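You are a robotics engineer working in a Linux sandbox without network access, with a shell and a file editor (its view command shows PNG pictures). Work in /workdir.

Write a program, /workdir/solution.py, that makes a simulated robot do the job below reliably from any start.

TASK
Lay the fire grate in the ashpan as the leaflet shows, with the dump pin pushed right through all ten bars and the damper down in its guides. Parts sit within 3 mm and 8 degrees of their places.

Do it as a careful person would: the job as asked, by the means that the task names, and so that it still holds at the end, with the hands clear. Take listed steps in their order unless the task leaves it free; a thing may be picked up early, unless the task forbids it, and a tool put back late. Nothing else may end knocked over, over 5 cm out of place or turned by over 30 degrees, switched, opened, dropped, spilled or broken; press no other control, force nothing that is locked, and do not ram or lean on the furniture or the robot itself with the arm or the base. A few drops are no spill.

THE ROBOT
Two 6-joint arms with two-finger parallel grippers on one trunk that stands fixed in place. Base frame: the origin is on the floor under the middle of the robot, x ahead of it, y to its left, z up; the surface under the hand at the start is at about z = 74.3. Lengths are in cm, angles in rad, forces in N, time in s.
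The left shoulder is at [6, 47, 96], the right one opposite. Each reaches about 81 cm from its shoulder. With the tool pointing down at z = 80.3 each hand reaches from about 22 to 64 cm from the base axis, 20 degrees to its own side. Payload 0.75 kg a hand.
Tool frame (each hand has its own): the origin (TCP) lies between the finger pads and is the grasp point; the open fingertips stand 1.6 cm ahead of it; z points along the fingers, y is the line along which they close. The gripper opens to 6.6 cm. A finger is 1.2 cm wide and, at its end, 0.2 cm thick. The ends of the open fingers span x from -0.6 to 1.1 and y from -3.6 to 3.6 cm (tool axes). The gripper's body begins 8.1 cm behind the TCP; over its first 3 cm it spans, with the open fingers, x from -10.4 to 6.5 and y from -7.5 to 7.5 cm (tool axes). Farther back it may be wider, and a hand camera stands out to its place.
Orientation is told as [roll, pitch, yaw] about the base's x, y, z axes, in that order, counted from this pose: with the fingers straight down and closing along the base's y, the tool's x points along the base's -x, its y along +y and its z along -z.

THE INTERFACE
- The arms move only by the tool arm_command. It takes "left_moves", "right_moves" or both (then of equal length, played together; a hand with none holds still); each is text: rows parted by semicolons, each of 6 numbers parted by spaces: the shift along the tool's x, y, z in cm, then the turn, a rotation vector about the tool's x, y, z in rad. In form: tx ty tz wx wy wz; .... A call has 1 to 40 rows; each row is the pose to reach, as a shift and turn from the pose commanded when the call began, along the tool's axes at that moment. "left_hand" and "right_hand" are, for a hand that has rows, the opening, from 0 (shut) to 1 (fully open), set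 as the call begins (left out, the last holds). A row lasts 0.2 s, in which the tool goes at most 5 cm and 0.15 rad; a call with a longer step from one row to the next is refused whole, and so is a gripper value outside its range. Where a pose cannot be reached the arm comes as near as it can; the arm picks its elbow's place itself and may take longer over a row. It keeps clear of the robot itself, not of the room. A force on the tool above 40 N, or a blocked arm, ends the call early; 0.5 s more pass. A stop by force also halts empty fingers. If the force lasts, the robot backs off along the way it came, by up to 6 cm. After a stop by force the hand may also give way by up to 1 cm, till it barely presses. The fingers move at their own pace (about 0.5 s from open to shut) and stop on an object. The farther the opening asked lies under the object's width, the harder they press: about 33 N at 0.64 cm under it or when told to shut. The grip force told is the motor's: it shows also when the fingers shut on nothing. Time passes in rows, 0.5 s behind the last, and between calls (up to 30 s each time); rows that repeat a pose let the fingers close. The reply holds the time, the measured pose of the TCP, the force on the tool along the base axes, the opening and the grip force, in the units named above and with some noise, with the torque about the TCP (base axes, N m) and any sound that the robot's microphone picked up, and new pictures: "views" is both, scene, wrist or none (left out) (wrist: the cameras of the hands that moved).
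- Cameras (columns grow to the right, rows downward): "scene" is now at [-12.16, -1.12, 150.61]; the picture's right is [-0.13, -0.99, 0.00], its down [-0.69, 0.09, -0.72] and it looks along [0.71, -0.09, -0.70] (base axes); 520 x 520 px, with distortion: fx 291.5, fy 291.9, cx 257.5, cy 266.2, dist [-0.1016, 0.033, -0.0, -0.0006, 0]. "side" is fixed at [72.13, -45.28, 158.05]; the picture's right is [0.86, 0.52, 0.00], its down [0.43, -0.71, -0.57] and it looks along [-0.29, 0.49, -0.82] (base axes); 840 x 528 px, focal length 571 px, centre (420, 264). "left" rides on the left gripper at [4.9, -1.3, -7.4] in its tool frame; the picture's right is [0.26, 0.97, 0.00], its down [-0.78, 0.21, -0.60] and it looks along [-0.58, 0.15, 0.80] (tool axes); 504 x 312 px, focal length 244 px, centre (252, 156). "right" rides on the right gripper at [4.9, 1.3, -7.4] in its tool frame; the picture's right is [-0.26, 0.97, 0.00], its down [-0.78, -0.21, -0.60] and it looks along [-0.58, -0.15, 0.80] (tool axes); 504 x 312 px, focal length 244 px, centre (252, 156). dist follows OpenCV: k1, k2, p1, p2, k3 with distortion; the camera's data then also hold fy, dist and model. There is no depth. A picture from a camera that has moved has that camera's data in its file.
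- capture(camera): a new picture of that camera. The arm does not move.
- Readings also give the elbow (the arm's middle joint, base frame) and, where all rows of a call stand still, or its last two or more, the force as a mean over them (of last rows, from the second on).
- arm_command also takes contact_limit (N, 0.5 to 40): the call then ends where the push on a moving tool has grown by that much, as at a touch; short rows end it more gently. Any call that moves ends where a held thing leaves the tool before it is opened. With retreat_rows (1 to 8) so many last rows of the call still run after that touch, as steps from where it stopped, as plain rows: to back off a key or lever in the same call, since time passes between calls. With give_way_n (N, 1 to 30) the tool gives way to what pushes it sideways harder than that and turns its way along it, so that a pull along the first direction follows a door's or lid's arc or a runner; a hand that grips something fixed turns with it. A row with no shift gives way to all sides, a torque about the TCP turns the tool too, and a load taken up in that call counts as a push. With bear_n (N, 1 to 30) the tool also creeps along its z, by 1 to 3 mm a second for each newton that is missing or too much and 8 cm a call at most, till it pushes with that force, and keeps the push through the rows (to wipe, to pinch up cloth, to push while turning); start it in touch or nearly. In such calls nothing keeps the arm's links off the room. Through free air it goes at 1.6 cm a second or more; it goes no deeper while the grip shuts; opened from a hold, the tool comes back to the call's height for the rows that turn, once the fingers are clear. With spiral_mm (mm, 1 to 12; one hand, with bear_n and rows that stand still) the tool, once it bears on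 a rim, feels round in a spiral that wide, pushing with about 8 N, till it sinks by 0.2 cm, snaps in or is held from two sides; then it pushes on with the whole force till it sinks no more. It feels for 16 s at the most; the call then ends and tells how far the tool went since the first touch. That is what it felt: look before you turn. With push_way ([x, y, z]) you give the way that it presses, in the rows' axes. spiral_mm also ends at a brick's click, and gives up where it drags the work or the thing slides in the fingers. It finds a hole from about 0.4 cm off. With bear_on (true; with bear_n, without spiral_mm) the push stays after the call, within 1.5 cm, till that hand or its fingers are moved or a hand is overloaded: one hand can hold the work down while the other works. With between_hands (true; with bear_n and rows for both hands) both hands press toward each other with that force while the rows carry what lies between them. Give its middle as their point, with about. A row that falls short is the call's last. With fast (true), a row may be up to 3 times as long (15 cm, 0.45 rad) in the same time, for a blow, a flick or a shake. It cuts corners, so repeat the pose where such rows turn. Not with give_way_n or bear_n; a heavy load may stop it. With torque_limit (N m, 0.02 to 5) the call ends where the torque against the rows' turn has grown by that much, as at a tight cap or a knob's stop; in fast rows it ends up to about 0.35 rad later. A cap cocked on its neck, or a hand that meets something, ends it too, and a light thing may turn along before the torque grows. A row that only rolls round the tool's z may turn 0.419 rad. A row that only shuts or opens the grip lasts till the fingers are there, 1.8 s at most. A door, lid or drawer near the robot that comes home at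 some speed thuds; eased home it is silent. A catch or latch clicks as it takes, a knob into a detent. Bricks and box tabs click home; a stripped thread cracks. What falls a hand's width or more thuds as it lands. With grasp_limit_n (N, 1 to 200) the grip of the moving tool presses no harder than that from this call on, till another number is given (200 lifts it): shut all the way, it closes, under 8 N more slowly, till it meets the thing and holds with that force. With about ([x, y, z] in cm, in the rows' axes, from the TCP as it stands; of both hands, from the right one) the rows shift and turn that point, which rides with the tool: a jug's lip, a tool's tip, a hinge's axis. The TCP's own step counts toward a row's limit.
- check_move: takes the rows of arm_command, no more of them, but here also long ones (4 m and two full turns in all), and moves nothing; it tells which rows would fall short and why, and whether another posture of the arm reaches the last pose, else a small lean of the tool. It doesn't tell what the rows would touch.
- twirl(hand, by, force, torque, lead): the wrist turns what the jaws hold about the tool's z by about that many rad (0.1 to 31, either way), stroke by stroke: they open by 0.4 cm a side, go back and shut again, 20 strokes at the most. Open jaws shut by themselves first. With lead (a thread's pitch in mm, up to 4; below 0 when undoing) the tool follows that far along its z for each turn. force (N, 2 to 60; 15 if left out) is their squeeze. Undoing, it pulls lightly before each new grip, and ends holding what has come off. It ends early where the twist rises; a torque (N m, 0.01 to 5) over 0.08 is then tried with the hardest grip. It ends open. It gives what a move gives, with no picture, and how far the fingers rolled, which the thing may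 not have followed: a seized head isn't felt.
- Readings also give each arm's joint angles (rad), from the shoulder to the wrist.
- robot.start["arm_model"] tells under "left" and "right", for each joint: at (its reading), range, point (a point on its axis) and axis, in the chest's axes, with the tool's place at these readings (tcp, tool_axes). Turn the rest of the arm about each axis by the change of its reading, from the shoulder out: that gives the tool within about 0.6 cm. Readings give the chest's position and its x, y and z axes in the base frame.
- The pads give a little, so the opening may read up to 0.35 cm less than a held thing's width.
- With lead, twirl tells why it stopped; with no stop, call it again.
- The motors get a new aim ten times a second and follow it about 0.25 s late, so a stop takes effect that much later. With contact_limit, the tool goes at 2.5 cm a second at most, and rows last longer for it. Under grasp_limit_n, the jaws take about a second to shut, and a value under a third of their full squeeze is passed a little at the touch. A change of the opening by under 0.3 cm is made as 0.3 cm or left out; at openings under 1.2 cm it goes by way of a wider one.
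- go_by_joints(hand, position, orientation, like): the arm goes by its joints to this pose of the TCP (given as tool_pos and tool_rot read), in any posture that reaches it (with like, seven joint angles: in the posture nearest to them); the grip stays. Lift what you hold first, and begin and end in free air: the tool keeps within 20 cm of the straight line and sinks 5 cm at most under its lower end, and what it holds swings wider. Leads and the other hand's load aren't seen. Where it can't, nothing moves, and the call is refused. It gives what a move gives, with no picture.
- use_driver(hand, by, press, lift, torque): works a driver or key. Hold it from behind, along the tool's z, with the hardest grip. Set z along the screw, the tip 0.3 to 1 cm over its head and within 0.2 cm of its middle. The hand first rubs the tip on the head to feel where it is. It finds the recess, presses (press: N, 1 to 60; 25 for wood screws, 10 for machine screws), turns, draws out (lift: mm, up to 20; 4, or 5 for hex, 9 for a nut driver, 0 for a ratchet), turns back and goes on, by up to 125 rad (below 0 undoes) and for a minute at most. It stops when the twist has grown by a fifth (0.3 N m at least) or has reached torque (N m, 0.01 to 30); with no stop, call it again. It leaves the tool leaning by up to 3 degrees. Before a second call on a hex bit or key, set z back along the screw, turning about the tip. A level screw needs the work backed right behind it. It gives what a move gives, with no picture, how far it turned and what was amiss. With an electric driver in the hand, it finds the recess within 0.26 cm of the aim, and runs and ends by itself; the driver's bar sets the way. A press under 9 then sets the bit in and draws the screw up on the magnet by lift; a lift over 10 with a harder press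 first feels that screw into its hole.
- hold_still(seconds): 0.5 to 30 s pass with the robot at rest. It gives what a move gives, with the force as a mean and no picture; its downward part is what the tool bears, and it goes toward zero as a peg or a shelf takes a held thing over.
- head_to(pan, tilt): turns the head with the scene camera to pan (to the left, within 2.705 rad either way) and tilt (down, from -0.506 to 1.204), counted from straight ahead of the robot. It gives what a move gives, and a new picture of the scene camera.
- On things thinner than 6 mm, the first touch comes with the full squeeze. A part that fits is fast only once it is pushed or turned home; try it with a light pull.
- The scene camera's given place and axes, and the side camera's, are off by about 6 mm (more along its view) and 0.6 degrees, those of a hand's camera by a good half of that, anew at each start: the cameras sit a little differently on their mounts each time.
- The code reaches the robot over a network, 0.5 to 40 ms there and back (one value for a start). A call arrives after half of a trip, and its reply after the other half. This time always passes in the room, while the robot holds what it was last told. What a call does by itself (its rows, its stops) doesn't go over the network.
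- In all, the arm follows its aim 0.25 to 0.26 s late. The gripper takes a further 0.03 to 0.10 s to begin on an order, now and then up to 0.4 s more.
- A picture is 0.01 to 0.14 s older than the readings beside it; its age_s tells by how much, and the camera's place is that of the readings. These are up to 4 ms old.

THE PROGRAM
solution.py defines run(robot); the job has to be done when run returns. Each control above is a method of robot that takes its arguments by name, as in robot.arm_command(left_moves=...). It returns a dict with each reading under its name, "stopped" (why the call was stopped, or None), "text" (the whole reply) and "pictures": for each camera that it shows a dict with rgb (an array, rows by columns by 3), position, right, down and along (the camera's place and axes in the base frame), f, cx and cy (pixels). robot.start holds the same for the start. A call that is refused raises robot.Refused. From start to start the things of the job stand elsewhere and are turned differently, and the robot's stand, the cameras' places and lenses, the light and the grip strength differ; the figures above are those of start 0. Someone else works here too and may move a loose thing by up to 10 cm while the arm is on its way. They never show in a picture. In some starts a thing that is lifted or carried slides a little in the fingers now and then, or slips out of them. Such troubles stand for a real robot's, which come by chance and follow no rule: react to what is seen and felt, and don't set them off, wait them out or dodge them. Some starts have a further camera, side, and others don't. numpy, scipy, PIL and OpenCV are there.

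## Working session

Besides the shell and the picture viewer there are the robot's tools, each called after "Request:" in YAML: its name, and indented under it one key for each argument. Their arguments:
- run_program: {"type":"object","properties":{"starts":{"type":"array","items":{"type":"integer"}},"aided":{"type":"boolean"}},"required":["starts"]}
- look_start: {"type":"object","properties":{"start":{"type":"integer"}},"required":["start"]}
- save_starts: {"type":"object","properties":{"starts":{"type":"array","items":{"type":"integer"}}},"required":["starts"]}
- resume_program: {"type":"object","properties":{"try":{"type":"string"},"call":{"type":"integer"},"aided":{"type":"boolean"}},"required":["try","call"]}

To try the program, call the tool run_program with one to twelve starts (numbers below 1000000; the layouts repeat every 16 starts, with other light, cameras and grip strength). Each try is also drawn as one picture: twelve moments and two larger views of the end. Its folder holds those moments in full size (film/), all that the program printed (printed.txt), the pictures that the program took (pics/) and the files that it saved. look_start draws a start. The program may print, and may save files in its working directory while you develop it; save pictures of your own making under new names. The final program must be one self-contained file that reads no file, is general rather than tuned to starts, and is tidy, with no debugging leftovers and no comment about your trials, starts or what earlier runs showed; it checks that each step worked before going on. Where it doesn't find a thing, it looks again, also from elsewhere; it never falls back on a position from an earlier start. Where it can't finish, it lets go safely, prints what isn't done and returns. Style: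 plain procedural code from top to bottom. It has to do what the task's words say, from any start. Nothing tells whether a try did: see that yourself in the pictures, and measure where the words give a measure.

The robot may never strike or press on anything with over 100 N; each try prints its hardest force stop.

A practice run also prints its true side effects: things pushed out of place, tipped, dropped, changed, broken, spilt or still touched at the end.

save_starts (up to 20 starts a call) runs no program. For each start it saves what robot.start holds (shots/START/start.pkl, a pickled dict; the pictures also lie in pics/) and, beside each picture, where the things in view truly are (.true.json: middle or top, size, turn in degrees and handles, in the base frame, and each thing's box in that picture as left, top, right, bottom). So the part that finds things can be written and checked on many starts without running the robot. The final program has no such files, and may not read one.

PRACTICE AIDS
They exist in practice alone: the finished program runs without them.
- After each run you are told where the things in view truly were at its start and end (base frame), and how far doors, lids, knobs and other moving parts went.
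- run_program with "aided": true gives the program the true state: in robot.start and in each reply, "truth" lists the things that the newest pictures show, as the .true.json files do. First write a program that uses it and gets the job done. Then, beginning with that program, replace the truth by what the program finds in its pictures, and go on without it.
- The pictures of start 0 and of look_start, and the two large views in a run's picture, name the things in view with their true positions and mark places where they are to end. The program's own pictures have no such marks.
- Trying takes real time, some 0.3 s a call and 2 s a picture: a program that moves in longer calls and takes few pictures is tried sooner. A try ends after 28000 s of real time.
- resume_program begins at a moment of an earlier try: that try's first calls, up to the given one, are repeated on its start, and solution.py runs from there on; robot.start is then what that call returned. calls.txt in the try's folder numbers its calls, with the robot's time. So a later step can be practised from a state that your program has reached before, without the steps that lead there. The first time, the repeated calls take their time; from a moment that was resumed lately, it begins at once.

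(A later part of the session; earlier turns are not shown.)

```bash
cd /workdir; awk '/MARK stock/{c++} c>=1' runs/026_start13/trace.txt | head -24 | cut -c1-200; echo ...; grep -n "MARK\|STRESS" runs/026_start13/trace.txt | head -12; echo; grep -B8 -A1 "STRESS bar 8" runs/026_start1/trace.txt | cut -c1-200
```

```text
26 MARK stock cpu 10
27 l grasp/travel/go_to 20 tip [12.5  16.94  3.5 ] miss [-0.02 -0.28  0.51] [ 4 -7 -2  1  3  3] o 2.2 t 63.6 
28 l lay/grasp/spot LOOK 28 #30  [0.04 0.04 0.  ] 2:73/202 8:100/64 9:100/61 10:100/49
29 l lay/grasp/glide 3 tip [12.59 15.79  2.74] miss [-0.09  0.07 -0.11] [-1  0  4  3  0 -3] o 2.2 t 65.5 
30 l lay/grasp/spot LOOK 30 #31  [ 0.   -0.    0.02] 2:74/223 8:100/58 9:100/51 10:96/27
31 l lay/grasp/glide 3 tip [12.48 15.1   1.42] miss [0.03 0.05 0.01] [-2  2 -2  3  3 -2] o 2.2 t 67.4 
32 l assemble/lay/grasp open 0 -> 0.56 force 29.2
33 l lay/lift/glide 7 tip [12.33 15.21  4.88] miss [ 0.15 -0.2   0.55] [  2 -14  11   3 -15  -6] o 0.56 t 71.3 
34 l lift/holding/spot LOOK 34 #32  [ 0.   -0.    0.01] 0:89/94 !2:13/203 8:100/69 9:98/54
34       held bearer 2 at [12.344 13.698  5.368  0.009  0.015 -0.001] change [0. 0. 0. 0. 0. 0.] 
34 l lift/holding/spot LOOK 34 #33  [ 0.   -0.    0.01] 0:89/94 !2:22/165 8:100/68 9:98/54
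34       held bearer 2 at [12.344 13.698  5.369  0.009  0.015 -0.001] change [0. 0. 0. 0. 0. 0.] 
35 l take_stock/free_arm/glide 11 tip [12.14 15.22  9.65] miss [ 0.19 -0.01  0.24] [ -1   4 -15  -3   6   6] o 0.56 t 75.5 
35 MARK search bearer 2 cpu 12
37 r look_at/travel/go_to 21 tip [ 6.45 -0.38 17.16] miss [-0.04  0.08  0.18] [ 1 -2 -2  3  1 -3] o 6.6 t 81.7 
38 r take_stock/search/views_round LOOK 38 #34  [ 0.04 -0.04 -0.04] 0:92/27 9:100/27 10:100/42 11:100/52 12:100/48
38       held bearer 2 at [12.262 13.611 10.533  0.005  0.01  -0.004] change [0. 0. 0. 0. 0. 0.] 
39 r look_at/travel/go_to 12 tip [-0.35  8.02 20.03] miss [ 0.19 -0.05 -0.05] [ -2   6 -10  -1   6  -6] o 6.6 t 85.3 
40 r take_stock/search/views_round LOOK 40 #35  [-0.01  0.02 -0.02] 0:90/132 1:83/65
40       held bearer 2 at [12.271 13.571 10.715  0.005  0.007 -0.005] change [0. 0. 0. 0. 0. 0.] 
41 r look_at/travel/go_to 3 tip [ 1.71  5.1  20.59] miss [ 0.05 -0.13 -0.62] [-2  6  5 -1 -2  5] o 6.6 t 87.0 
42 r take_stock/search/views_round LOOK 42 #36  [-0.    0.   -0.01] 0:100/86 1:87/24
42       held bearer 2 at [12.292 13.581 10.818  0.004  0.006 -0.004] change [0. 0. 0. 0. 0. 0.] 
45 STRESS bearer 2
...
47:26 MARK stock cpu 10
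60:35 MARK search bearer 2 cpu 12
70:45 STRESS bearer 2
71:45 MARK stock cpu 19
74:46 MARK search bearer 2 cpu 23
131:116 MARK stock cpu 81
138:126 STRESS bearer 1
140:127 MARK search bearer 1 cpu 82
155:146 MARK stock cpu 103
165:154 MARK bearer 1 lifted cpu 105
184:172 MARK stock cpu 108
185:172 MARK search bearer 2 cpu 108

310 l lay/grasp/spot LOOK 310 #130  [-0.   -0.04 -0.01] 0:87/111 2:60/51 8:78/60 9:57/45 10:87/49 11:98/57
311 l lay/grasp/glide 3 tip [-1.96 13.06  1.47] miss [-0.03 -0.18 -0.05] [ 1  3 -6 13  0 -5] o 1.58 t 711.2 
312 l lay/grasp/settle 1 tip [-2.06 12.8   1.41] miss [0.06 0.08 0.03] [  0  -2   6 -16  -4   9] o 1.58 t 712.3 
313 l assemble/lay/grasp open 0 -> 0.82 force 23.9
314 l lay/lift/glide 7 tip [-1.89 12.71  5.19] miss [-0.05  0.09  0.2 ] [ 0 -8  9 -7 -4 16] o 0.82 t 716.2 
315 l lift/holding/spot LOOK 315 #131  [-0.01  0.02 -0.02] 0:92/103 1:81/127 8:83/78 9:68/25 10:90/52 11:98/62 12:96/32 13:53/28
315       held bar 8 at [ 0.092 12.749  4.826  0.008 -0.003  0.003] change [-0.008 -0.028  0.121  0.012  0.01   0.   ] 
315 MARK bar 8 lifted cpu 243
320 STRESS bar 8
321 l take_stock/free_arm/glide 10 tip [-7.24  6.2  27.73] miss [-0.01 -0.16 -0.34] [ -1  11  -7   9   6 -12] o 0.0 t 742.0 
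```

```bash
cd /workdir; ls; wc -l src/*.py; cat build.sh; tail -3 solution.py
```

```text
build.sh
crop.py
dev1.py
dev10.py
dev2.py
dev3.py
dev4.py
dev5.py
dev6.py
dev7.py
dev8.py
dev9.py
dev_math.py
devfit.py
devmodel.py
devtail.py
drop.py
dropeval.py
ed.py
kin.py
lib.py
mont.py
mont2.py
pics
prog2.py
prog3.py
prog4.py
prog5.py
resume.py
rp.py
runs
shots
solution.py
src
start0
sv.py
t1.py
t2.py
t3.py
t4.py
t5.py
t6.py
t7.py
t8.py
t9.py
ta.py
tb.py
tf.py
tg.py
th.py
tmp
u1.py
u2.py
u3.py
u4.py
u5.py
up.py
v1.py
v2.py
v4
w1.py
w2.py
w3.py
w4.py
w5.py
x1.py
x2.py
x3.py
x4.py
x5.py
x6.py
x7.py
    75 src/a_math.py
   163 src/b_shapes.py
   224 src/c_arms.py
   430 src/d_vision.py
    72 src/e_setup.py
   158 src/f_clear.py
   246 src/fb_find.py
   330 src/g_grips.py
   352 src/h_skills.py
   225 src/z_run.py
  2275 total
#!/bin/sh
cd /workdir; cat src/*.py > solution.py
[ "$1" = final ] || cat devtail.py >> solution.py
python -c "import ast;ast.parse(open('solution.py').read())"
    open('trace.txt', 'w').write('\n'.join(_D.trace) + '\n')
    pickle.dump(dict(start=robot.start, log=_D.log, views=_D.views, snaps=_D.snaps, kit=_D.kit, moves=_D.moves), open('log.pkl', 'wb'))
_D.stress = 6
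```

```bash
cd /workdir; cat src/a_math.py src/b_shapes.py src/c_arms.py
```

```text
"""Lay the fire grate: two bearers, ten bars, the dump pin and the damper.

Every part has a model of convex solids. The hand cameras fit the models' edges to their
pictures, and one Kalman filter keeps the parts' places and the arms' errors. Places are told
in the kit's frame: from the middle of the board's top, x away from the robot, y left, z up.
"""
from itertools import product
from types import SimpleNamespace as Record

import cv2
import numpy as np
from scipy.linalg import block_diag
from scipy.spatial import ConvexHull
from scipy.spatial.transform import Rotation

# ---------------------------------------------------------------- poses (4 x 4, cm and rad)

X, Y, Z = np.eye(3)
BOTH = (-1, 1)


def turn(vector):
    return cv2.Rodrigues(np.array(vector, float))[0]


def turn_of(matrix):
    return Rotation.from_matrix(matrix).as_rotvec()


def pose(place=(0, 0, 0), axes=np.eye(3)):
    result = np.eye(4)
    result[:3, :3], result[:3, 3] = axes, place
    return result


def turned(vector):
    return pose(axes=turn(vector))


def inverse(a):
    return pose(-a[:3, :3].T @ a[:3, 3], a[:3, :3].T)


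def apply(a, points):
    return np.asarray(points, float) @ a[:3, :3].T + a[:3, 3]


def nudged(a, step):
    """The pose shifted, and turned about its own origin, along the outer axes."""
    return pose(a[:3, 3] + step[:3], turn(step[3:]) @ a[:3, :3])


def between(a, b):
    """The step that nudges pose a to pose b."""
    return np.r_[b[:3, 3] - a[:3, 3], turn_of(b[:3, :3] @ a[:3, :3].T)]


def raised(a, height):
    return pose(Z * height) @ a


def unit(v):
    return v / np.maximum(np.linalg.norm(v, axis=-1, keepdims=True), 1e-9)


def twists(point, axes=np.eye(3)):
    """What shifts along these axes, and turns about them through the point, do at the origin."""
    return np.block([[axes, np.cross(point, axes.T).T], [np.zeros((3, 3)), axes]])


def spread(shift, angle):
    """The covariance of a nudge with these standard deviations."""
    return np.diag(np.r_[np.ones(3) * shift, np.ones(3) * angle] ** 2)


# ---------------------------------------------------------------- shapes

# Rough colours of upward and of upright faces. They only tell which way an edge's contrast goes.
COLOURS = dict(
    board=((215, 185, 138), (130, 105, 70)), holder=((128, 104, 80), (76, 57, 38)),
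    pan=((115, 124, 126), (60, 66, 65)), bar=((122, 120, 115), (66, 60, 53)),
    bearer=((215, 215, 205), (105, 96, 80)), pin=((200, 200, 192), (200, 200, 192)),
    brass=((195, 150, 55), (195, 150, 55)), red=((165, 48, 40), (98, 26, 24)),
    robot=((60, 62, 62), (60, 62, 62)), mat=((98, 100, 104), (98, 100, 104)),
    table=((80, 118, 90), (80, 118, 90)), unknown=((115, 118, 115), (115, 118, 115)))
STUFF = {name: number for number, name in enumerate(COLOURS)}
PALETTE = np.array(list(COLOURS.values()), float)


def solid(points, stuff):
    """The convex hull of the points. An edge is its two ends and its two faces' normals."""
    hull = ConvexHull(np.array(points, float))
    corners = hull.points[hull.vertices]
    planes = hull.equations[np.unique(hull.equations.round(3) + 0.0, axis=0, return_index=True)[1]]
    on = np.abs(corners @ planes[:, :3].T + planes[:, 3]) < 2e-3
    edges = [(corners[i], corners[j], *planes[on[i] & on[j], :3][:2])
             for i in range(len(corners)) for j in range(i) if (on[i] & on[j]).sum() >= 2]
    return Record(corners=corners, planes=planes, edges=np.array(edges), stuff=STUFF[stuff])


def box(xs, ys, zs, stuff):
    return solid(list(product(xs, ys, zs)), stuff)


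def plate_yz(xs, outline, stuff):
    return solid([(x, y, z) for x in xs for y, z in outline], stuff)


def plate_xz(ys, outline, stuff):
    return solid([(x, y, z) for y in ys for x, z in outline], stuff)


def mirrored(outline, middle=0.0):
    return [(middle + side * across, up) for side in BOTH for across, up in outline]


def rod(axis, rings, stuff, through=(0, 0, 0)):
    round_it = [np.cos(a) * np.roll(axis, 1) + np.sin(a) * np.roll(axis, 2)
                for a in np.arange(12) * np.pi / 6]
    return solid([through + axis * along + radius * way
                  for along, radius in rings for way in round_it], stuff)


def shape_of(solids, spacing=0.4):
    def stacked(arrays):
        most = max(map(len, arrays))
        return np.array([np.vstack([a, np.repeat(a[:1], most - len(a), 0)]) for a in arrays])

    edges = np.vstack([s.edges for s in solids])
    corners = stacked([s.corners for s in solids])
    dots = np.vstack([np.linspace(a, b, 2 + int(np.linalg.norm(b - a) / spacing))
                      for a, b in edges[:, :2]])
    return Record(planes=stacked([s.planes for s in solids]), corners=corners, edges=edges,
                  low=corners.min(1), high=corners.max(1), dots=np.unique(dots.round(3), axis=0),
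                  middle=(dots.max(0) + dots.min(0)) / 2, half=(dots.max(0) - dots.min(0)) / 2,
                  stuff=np.array([s.stuff for s in solids]))


NOTCH_PITCH = 1.66
BAR_HOLDERS = [side * (12.8 + 2.9 * k) for side in BOTH for k in range(5)]


def board_solids():
    solids = [box((-16, 16), (-27, 27), (-1.2, 0), "board")]
    for end, side in product(BOTH, BOTH):
        solids += [box((3.52 * end, 4.48 * end), (y + 0.46 * side, y + 1.02 * side), (0, 0.76),
                       "holder") for y in BAR_HOLDERS]
        solids += [box((12.5 + 0.33 * side, 12.5 + 0.87 * side), (y + 5.24 * end, y + 6.76 * end),
                       (0, 1.08), "holder") for y in (-13.5, 13.5)]
        solids.append(box((-11.55 + 0.19 * side, -11.55 + 0.77 * side),
                          (-15 + 3.23 * end, -15 + 4.77 * end), (0, 1.6), "holder"))
        solids.append(box((-12.6 + 0.34 * side, -12.6 + 0.95 * side),
                          (12.75 + 5.68 * end, 12.75 + 6.82 * end), (0, 2), "holder"))
    return solids + [box((-12.94, -12.26), (y - 0.57, y + 0.57), (0, 1.45), "holder")
                     for y in (6.5, 19)]


def pan_solids():
    solids = [box((-6.75, 6.75), (-9, 9), (0, 0.5), "pan"),
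              box((-7.5, -6.75), (-6.08, 6.08), (0, 0.5), "pan"),
              box((6.36, 6.75), (-8.6, 8.6), (0.5, 6.18), "pan"),
              box((-6.75, -6.36), (-8.6, 8.6), (4.05, 6.18), "pan")]
    for end in BOTH:
        wall = (8.6 * end, 9 * end)
        solids += [box((-6.75, -6.36), (5.3 * end, 8.6 * end), (0.5, 4.05), "pan"),
                   box((-6.75, 6.75), wall, (0.5, 3.45), "pan"),
                   plate_xz(wall, mirrored([(3.64, 3.45), (3.64, 5.7), (3.46, 6.18)]), "pan"),
                   plate_xz(wall, mirrored([(1.4, 6.18), (1.4, 6.65), (1.05, 7)]), "pan"),
                   box((-7.5, -6.75), (6.08 * end, 6.6 * end), (0, 4.35), "pan"),
                   box((-7.5, -7.2), (5.42 * end, 6.08 * end), (0.5, 4), "pan")]
        corner = [(4.38, 3.45), (4.38, 5.7), (4.56, 6.18), (6.75, 6.18), (6.75, 3.45)]
        solids += [plate_xz(wall, [(side * x, z) for x, z in corner], "pan") for side in BOTH]
    return solids


def bearer_solids():
    faces = (-0.3, 0.3)
    tooth = [(0.35, 0.5), (0.35, 1.4), (0.14, 1.9)]
    return [plate_yz(faces, mirrored([(8.08, -1.9), (8.48, -1.18), (8.48, -0.6)]), "bearer"),
            box(faces, (-9.5, 9.5), (-0.6, 0.5), "bearer"),
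            *[plate_yz(faces, mirrored(tooth, k * NOTCH_PITCH), "bearer") for k in range(-5, 6)]]


def bar_solids():
    return [solid([(x, side * (0.37 + z / 15), z) for side in BOTH
                   for x, z in mirrored([(5.68, -1.2), (6.2, -0.36), (6.2, 1.2)])], "bar")]


def pin_solids():
    return [rod(Y, [(-10.9, 0.6), (-10.7, 0.8), (-9.2, 0.8)], "brass"),
            rod(Y, [(-9.2, 0.24), (9.3, 0.24), (10.9, 0.05)], "pin")]


def damper_solids():
    return [plate_yz((-0.15, 0.15), mirrored([(5.6, -2.2), (6, -1.7), (6, 2.2)]), "red"),
            rod(X, [(-0.7, 0.7), (-2.05, 0.7), (-2.25, 0.5)], "brass", 0.6 * Z),
            rod(X, [(-0.15, 0.35), (-0.7, 0.35)], "brass", 0.6 * Z)]


def finger_solids():
    """The finger on the tool's +y, shut."""
    def section(x, z):
        return [(x, 0.107 * (1.6 - z), z), (x, min(0.167 + 0.445 * (1.6 - z), 2.6), z)]

    wedge = [(x, 1.6 - d) for d in (0, 5.47, 6.9) for x in (0.78 + 0.2 * d, -0.22 - 0.369 * d)]
    root = [(1.8, -3.48), (2.58, -4.45), (2.73, -5.05), (2.1, -6.05), (2.1, -8), (-2, -8),
            (-2.75, -5.3)]
    return [solid([p for x, z in outline for p in section(x, z)], "robot")
            for outline in (wedge, root)]


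def hand_solids(side):
    """Rail, wrist, hand camera and the block opposite it, with a little to spare."""
    return [box((-2.7, 2.9), (-7.9, 7.9), (-10.9, -7.8), "robot"),
            box((-3.6, 3.6), (-3.6, 3.6), (-23, -10.9), "robot"),
            plate_xz((0.2 * side, 2.4 * side), [(2.9, -9.2), (2.9, -8.0), (5.4, -7.45), (6.8, -8.2),
                                                (5.8, -9.6)], "robot"),
            plate_xz((-2.5, 2.5), [(-3.6, -11.5), (-9.4, -9.9), (-10.8, -10.8), (-10.8, -12.6),
                                   (-7.4, -14.9), (-3.6, -13.8)], "robot")]


SHAPES = dict(board=shape_of(board_solids()), pan=shape_of(pan_solids()),
              bearer=shape_of(bearer_solids()), bar=shape_of(bar_solids()),
              pin=shape_of(pin_solids()), damper=shape_of(damper_solids()))
GROUND = shape_of([box((-17.5, 22), (-28, 28), (-1.5, -1.21), "mat"),
                   box((-19.5, 24), (-31, 31), (-4, -1.5), "table")], 1.0)
# Room that is left to what stands round the board, and to the robot's own stand.
SURROUNDINGS = shape_of([box((-15, 24), (30.3, 60), (-2, 6), "unknown"),
                         box((-15, 24), (-60, -29.5), (-2, 2), "unknown"),
                         plate_xz((-60, 60), [(24.5, -2), (36, 26), (45, 26), (45, -2)], "unknown")], 2.0)
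STAND = shape_of([box((-20, 18), (-62, 62), (60, 83), "robot")], 2.0)
FINGERS = {side: shape_of([solid(s.corners * (1, side, 1), "robot") for s in finger_solids()])
           for side in BOTH}
HANDS = {side: shape_of(hand_solids(side), 1.0) for side in BOTH}
FOREARM = shape_of([box((-3.5, 3.5), (-3.5, 3.5), (-30, 2), "robot")], 2.0)
TIP = np.array([0.28, 0, 1.6])  # the middle of the fingertips in the tool's frame


# ---------------------------------------------------------------- the arms

FULL_OPENING = 6.6
UPPER_ARM, UPPER_ARM_BEND = np.hypot(30, 6), np.arctan2(6, 30)
FOREARM_LENGTH, HAND_LENGTH = 30.0, 20.0
JOINTS = [0, 1, 3, 4, 5, 6]  # the readings that belong to real joints
FINGERS_DOWN = np.diag([-1.0, 1, -1])

# An arm's errors in the filter: joint offsets, the shoulder's place, the camera's place on the
# wrist, and a small rest that fades as the arm moves on.
BEND, SHOULDER, LENS, REST = (slice(k, k + 6) for k in (0, 6, 12, 18))
REST_SPREAD = spread(0.06, 0.0025)
SCATTER = np.array([0.8, 1.5, 2, 2, 2, 2]) * 1e-3  # how far a joint misses a small step


def forward(arm, joints):
    """The read tool pose in the shoulder's frame, each joint's twist, and the forearm's pose."""
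    ways = [arm.side * Z, Y, Y, arm.side * Z, Y, arm.side * Z]
    links = [(0, 0, 0), (6, 0, 30), (0, 0, FOREARM_LENGTH), (0, 0, 0), (0, 0, 0),
             (0, 0, HAND_LENGTH)]
    frame, frames, columns = np.eye(4), [], []
    for angle, way, link in zip(joints, ways, links):
        axis = frame[:3, :3] @ way
        columns.append(np.r_[np.cross(frame[:3, 3], axis), axis])
        frame = frame @ turned(way * angle) @ pose(link)
        frames.append(frame)
    return frame, np.array(columns).T, frames[2]


def backward(arm, tool):
    """The joint angles for a tool pose in the shoulder's frame, the arm stretched if too far."""
    wrist = tool[:3, 3] - tool[:3, 2] * HAND_LENGTH
    heading = np.arctan2(wrist[1], wrist[0])
    elbow = np.arccos(np.clip((wrist @ wrist - UPPER_ARM ** 2 - FOREARM_LENGTH ** 2)
                              / (2 * UPPER_ARM * FOREARM_LENGTH), -1, 1))
    lean = np.arctan2(np.hypot(*wrist[:2]), wrist[2]) - np.arctan2(
        FOREARM_LENGTH * np.sin(elbow), UPPER_ARM + FOREARM_LENGTH * np.cos(elbow))
    left = (turn(Z * heading) @ turn(Y * (lean + elbow))).T @ tool[:3, :3]
    return np.array([arm.side * heading, lean - UPPER_ARM_BEND, elbow + UPPER_ARM_BEND,
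                     arm.side * np.arctan2(left[1, 2], left[0, 2]),
                     np.arccos(np.clip(left[2, 2], -1, 1)),
                     arm.side * np.arctan2(left[2, 1], -left[2, 0])])


def wrist_frames(arm, joints):
    """The arm's shoulder and the frame that carries its camera, as they truly stand."""
    shoulder = nudged(arm.shoulder, arm.errors[SHOULDER])
    carrier = shoulder @ forward(arm, joints + arm.errors[BEND])[0]
    return shoulder, nudged(carrier, arm.errors[REST])


def camera_pose(arm, joints):
    return wrist_frames(arm, joints)[1] @ nudged(arm.mount, arm.errors[LENS])


def tool_pose(arm, joints=None):
    return camera_pose(arm, arm.joints if joints is None else joints) @ inverse(arm.mount)


def joints_for(arm, tool):
    """The readings at which the tool truly stands at this pose."""
    carrier = tool @ arm.mount @ inverse(nudged(arm.mount, arm.errors[LENS]))
    shoulder = nudged(arm.shoulder, arm.errors[SHOULDER])
    return backward(arm, inverse(shoulder) @ nudged(carrier, -arm.errors[REST])) - arm.errors[BEND]


def error_twists(arm, joints):
    """How each of the arm's errors moves its hand."""
    shoulder, carrier = wrist_frames(arm, joints)
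    by_joint = twists(shoulder[:3, 3], shoulder[:3, :3]) @ forward(arm, joints + arm.errors[BEND])[1]
    return np.hstack([by_joint, twists(shoulder[:3, 3]),
                      twists(apply(carrier, arm.mount[:3, 3]), carrier[:3, :3]),
                      twists(carrier[:3, 3])])


def strain(arm, tool):
    """0 for a comfortable pose, growing toward the arm's limits, inf beyond them."""
    joints = joints_for(arm, tool)
    stretch = np.minimum(joints, joints + arm.errors[BEND])[2] - UPPER_ARM_BEND
    room = (np.minimum(joints - arm.limits[:, 0], arm.limits[:, 1] - joints) * (1, 4, 1, 1, 1, 1)).min()
    if stretch < 0.3 or room < 0.12 or joints[4] < 0.2 or abs(joints[3]) > 2.6:
        return np.inf
    return max(0, 0.72 - stretch) * 6 + max(0, 0.45 - joints[4]) * 3 + max(0, 0.3 - room) * 3


def friction_band(arm):
    """How far each joint's command can change before the joint turns round."""
    reach = np.hypot(*forward(arm, arm.joints)[0][:2, 3])
    return np.array([4, 0.75 * reach, 14, 6, 8, 7]) * 1e-3


def take_readings(job, reply):
    for arm in job.arms:
        axes = Rotation.from_euler("xyz", reply[arm.name + "_tool_rot"]).as_matrix() @ FINGERS_DOWN
        arm.joints = backward(arm, pose(reply[arm.name + "_tool_pos"] - arm.root, axes))
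        arm.opening = reply[arm.name + "_opening"]


def reset_command(job, arm):
    """Rows count from the commanded pose, so command one that is known. Needs free air."""
    arm.trail = np.array([-2, -4, -10, -7, -9, -1]) * 1e-3 - friction_band(arm) * (0, 1, 0, 0, 0, 0)
    arm.command = arm.joints + arm.trail + friction_band(arm) / 2
    aim = forward(arm, arm.command)[0]
    angles = Rotation.from_matrix(aim[:3, :3] @ FINGERS_DOWN).as_euler("xyz")
    try:
        take_readings(job, job.robot.go_by_joints(
            hand=arm.name, position=(aim[:3, 3] + arm.root).tolist(), orientation=angles.tolist(),
            like=np.insert(arm.command, 2, 0).tolist()))
        arm.adrift = False
    except job.robot.Refused:
        arm.adrift = True


def send(job, arm, commands, opening=None):
    """Play commanded joint angles as rows. Gives why the call was cut short, or None."""
    origin, rows = inverse(forward(arm, arm.command)[0]), []
    for last, command in zip([arm.command] + commands, commands):
        count = rows_for(0.8 * between(forward(arm, last)[0], forward(arm, command)[0]), 3.0)
        rows += [between(np.eye(4), origin @ forward(arm, joints)[0])
                 for joints in np.linspace(last, command, count + 1)[1:]]
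    order = {arm.name + "_moves": "; ".join(" ".join(f"{v:.5f}" for v in row) for row in rows)}
    if opening is not None:
        order[arm.name + "_hand"] = float(np.clip(opening / FULL_OPENING, 0, 1))
    before = tool_pose(arm)
    try:
        reply = job.robot.arm_command(**order)
    except job.robot.Refused:
        return "refused"
    take_readings(job, reply)
    fade_rest(job, arm, between(before, tool_pose(arm)))
    stop = reply["stopped"] or next((key for key in reply if "out of reach" in key), None)
    arm.command = commands[-1]
    for each in job.arms if stop else ():
        each.command, each.adrift = each.joints + each.trail + friction_band(each) / 2, True
    return stop


def follow(job, arm, path, opening=None):
    """Bring the readings along a path of joint angles, one a row. False if the arm was stopped.

    Friction holds a joint back, so its command has to lead it: by arm.trail while its angle
    falls, and by the friction band more while it grows. Every move measures that anew. In a
    stretched arm friction alone can read as the force limit, so there the move goes on. After
    any other stop the arm stays halted until it is freed.
    """
    stops = 0
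    while len(path) and not arm.halted:
        start, band = arm.joints, friction_band(arm)
        lead, last, way = arm.command - start, start, np.zeros(6)
        commands = []
        for joints in path[:20]:
            going = np.abs(joints - last) > SCATTER * 0.7
            way = np.where(going, np.sign(joints - last), way)
            last = np.where(going, joints, last)
            commands.append(last + np.where(way == 0, lead, arm.trail + band * (way > 0)))
        stop = send(job, arm, commands + commands[-1:] * 2, opening)
        if stop:
            stops += 1
            arm.halted = "force" not in stop or arm.joints[2] > 1.4 or stops > 8
            path = path[np.linalg.norm(path[:20] - arm.joints, axis=1).argmin():]
            continue
        lead, band = arm.command - arm.joints, friction_band(arm)
        went = (arm.joints - start) * np.sign(last - start) > 3e-3
        slid = np.where(went & (way != 0), lead - band * (way > 0), arm.trail)
        arm.trail, path = np.clip(slid, lead - band, lead), path[20:]
    return not arm.halted


def rows_for(step, pace):
    """How many rows a nudge takes, at about pace cm a row."""
    return int(np.ceil(max(np.linalg.norm(step[:3]) / pace, np.linalg.norm(step[3:]) / 0.1, 1)))


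def glide(job, arm, goal, pace=0.5, opening=None):
    """Move the tool straight to the goal."""
    start = tool_pose(arm)
    step = between(start, goal)
    count = rows_for(step, pace)
    path = [joints_for(arm, nudged(start, step * (k + 1) / count)) for k in range(count)]
    return follow(job, arm, path, opening)


def miss(arm, goal, point=TIP):
    """The nudge, about a point of the tool's frame, that the tool still lacks."""
    return between(tool_pose(arm) @ pose(point), goal @ pose(point))


def settle(job, arm, goal, frame, tolerance, tries=6):
    """Creep until a frame that rides on the tool stands at the goal, within tolerances along the
    goal's axes. Each step uses only the joints that will gain more than they scatter."""
    scale = np.kron(np.eye(2), goal[:3, :3].T) / np.array(tolerance)[:, None]
    for left in range(tries, -1, -1):
        here = tool_pose(arm) @ frame
        lack = scale @ between(here, goal)
        if np.abs(lack).max() < 1 or not left:
            break
        effect = scale @ twists(-here[:3, 3]) @ error_twists(arm, arm.joints)[:, BEND]
        ahead = arm.command - arm.joints - arm.trail
        best = np.inf, None
        for used in list(product((0, 1), repeat=6))[1:]:
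            some = effect * used
            step = np.linalg.solve(some.T @ some + 400 * np.eye(6), some.T @ lack)
            slack = np.where(step > 0, friction_band(arm) - ahead, ahead).clip(0)
            scatter = SCATTER + slack * (0.2, 0.08, 0.25, 0.25, 0.3, 0.25)
            left_over = np.sum((lack - some @ step) ** 2) + np.sum((some * scatter) ** 2)
            best = min(best, (left_over, step), key=lambda pair: pair[0])
        count = int(np.ceil(np.abs(best[1]).max() / 0.03))
        if not follow(job, arm, [arm.joints + best[1] * (k + 1) / count for k in range(count)]):
            return False
    return np.abs(lack).max() < 1.5


def relax(job, arm, trail):
    """Take back the lead that the command has built up against something in the way."""
    arm.trail = trail
    send(job, arm, [arm.joints + trail + friction_band(arm) / 2] * 3)


def set_opening(job, arm, opening):
    for _ in range(3):
        if not send(job, arm, [arm.command] * 4, opening):
            break
```

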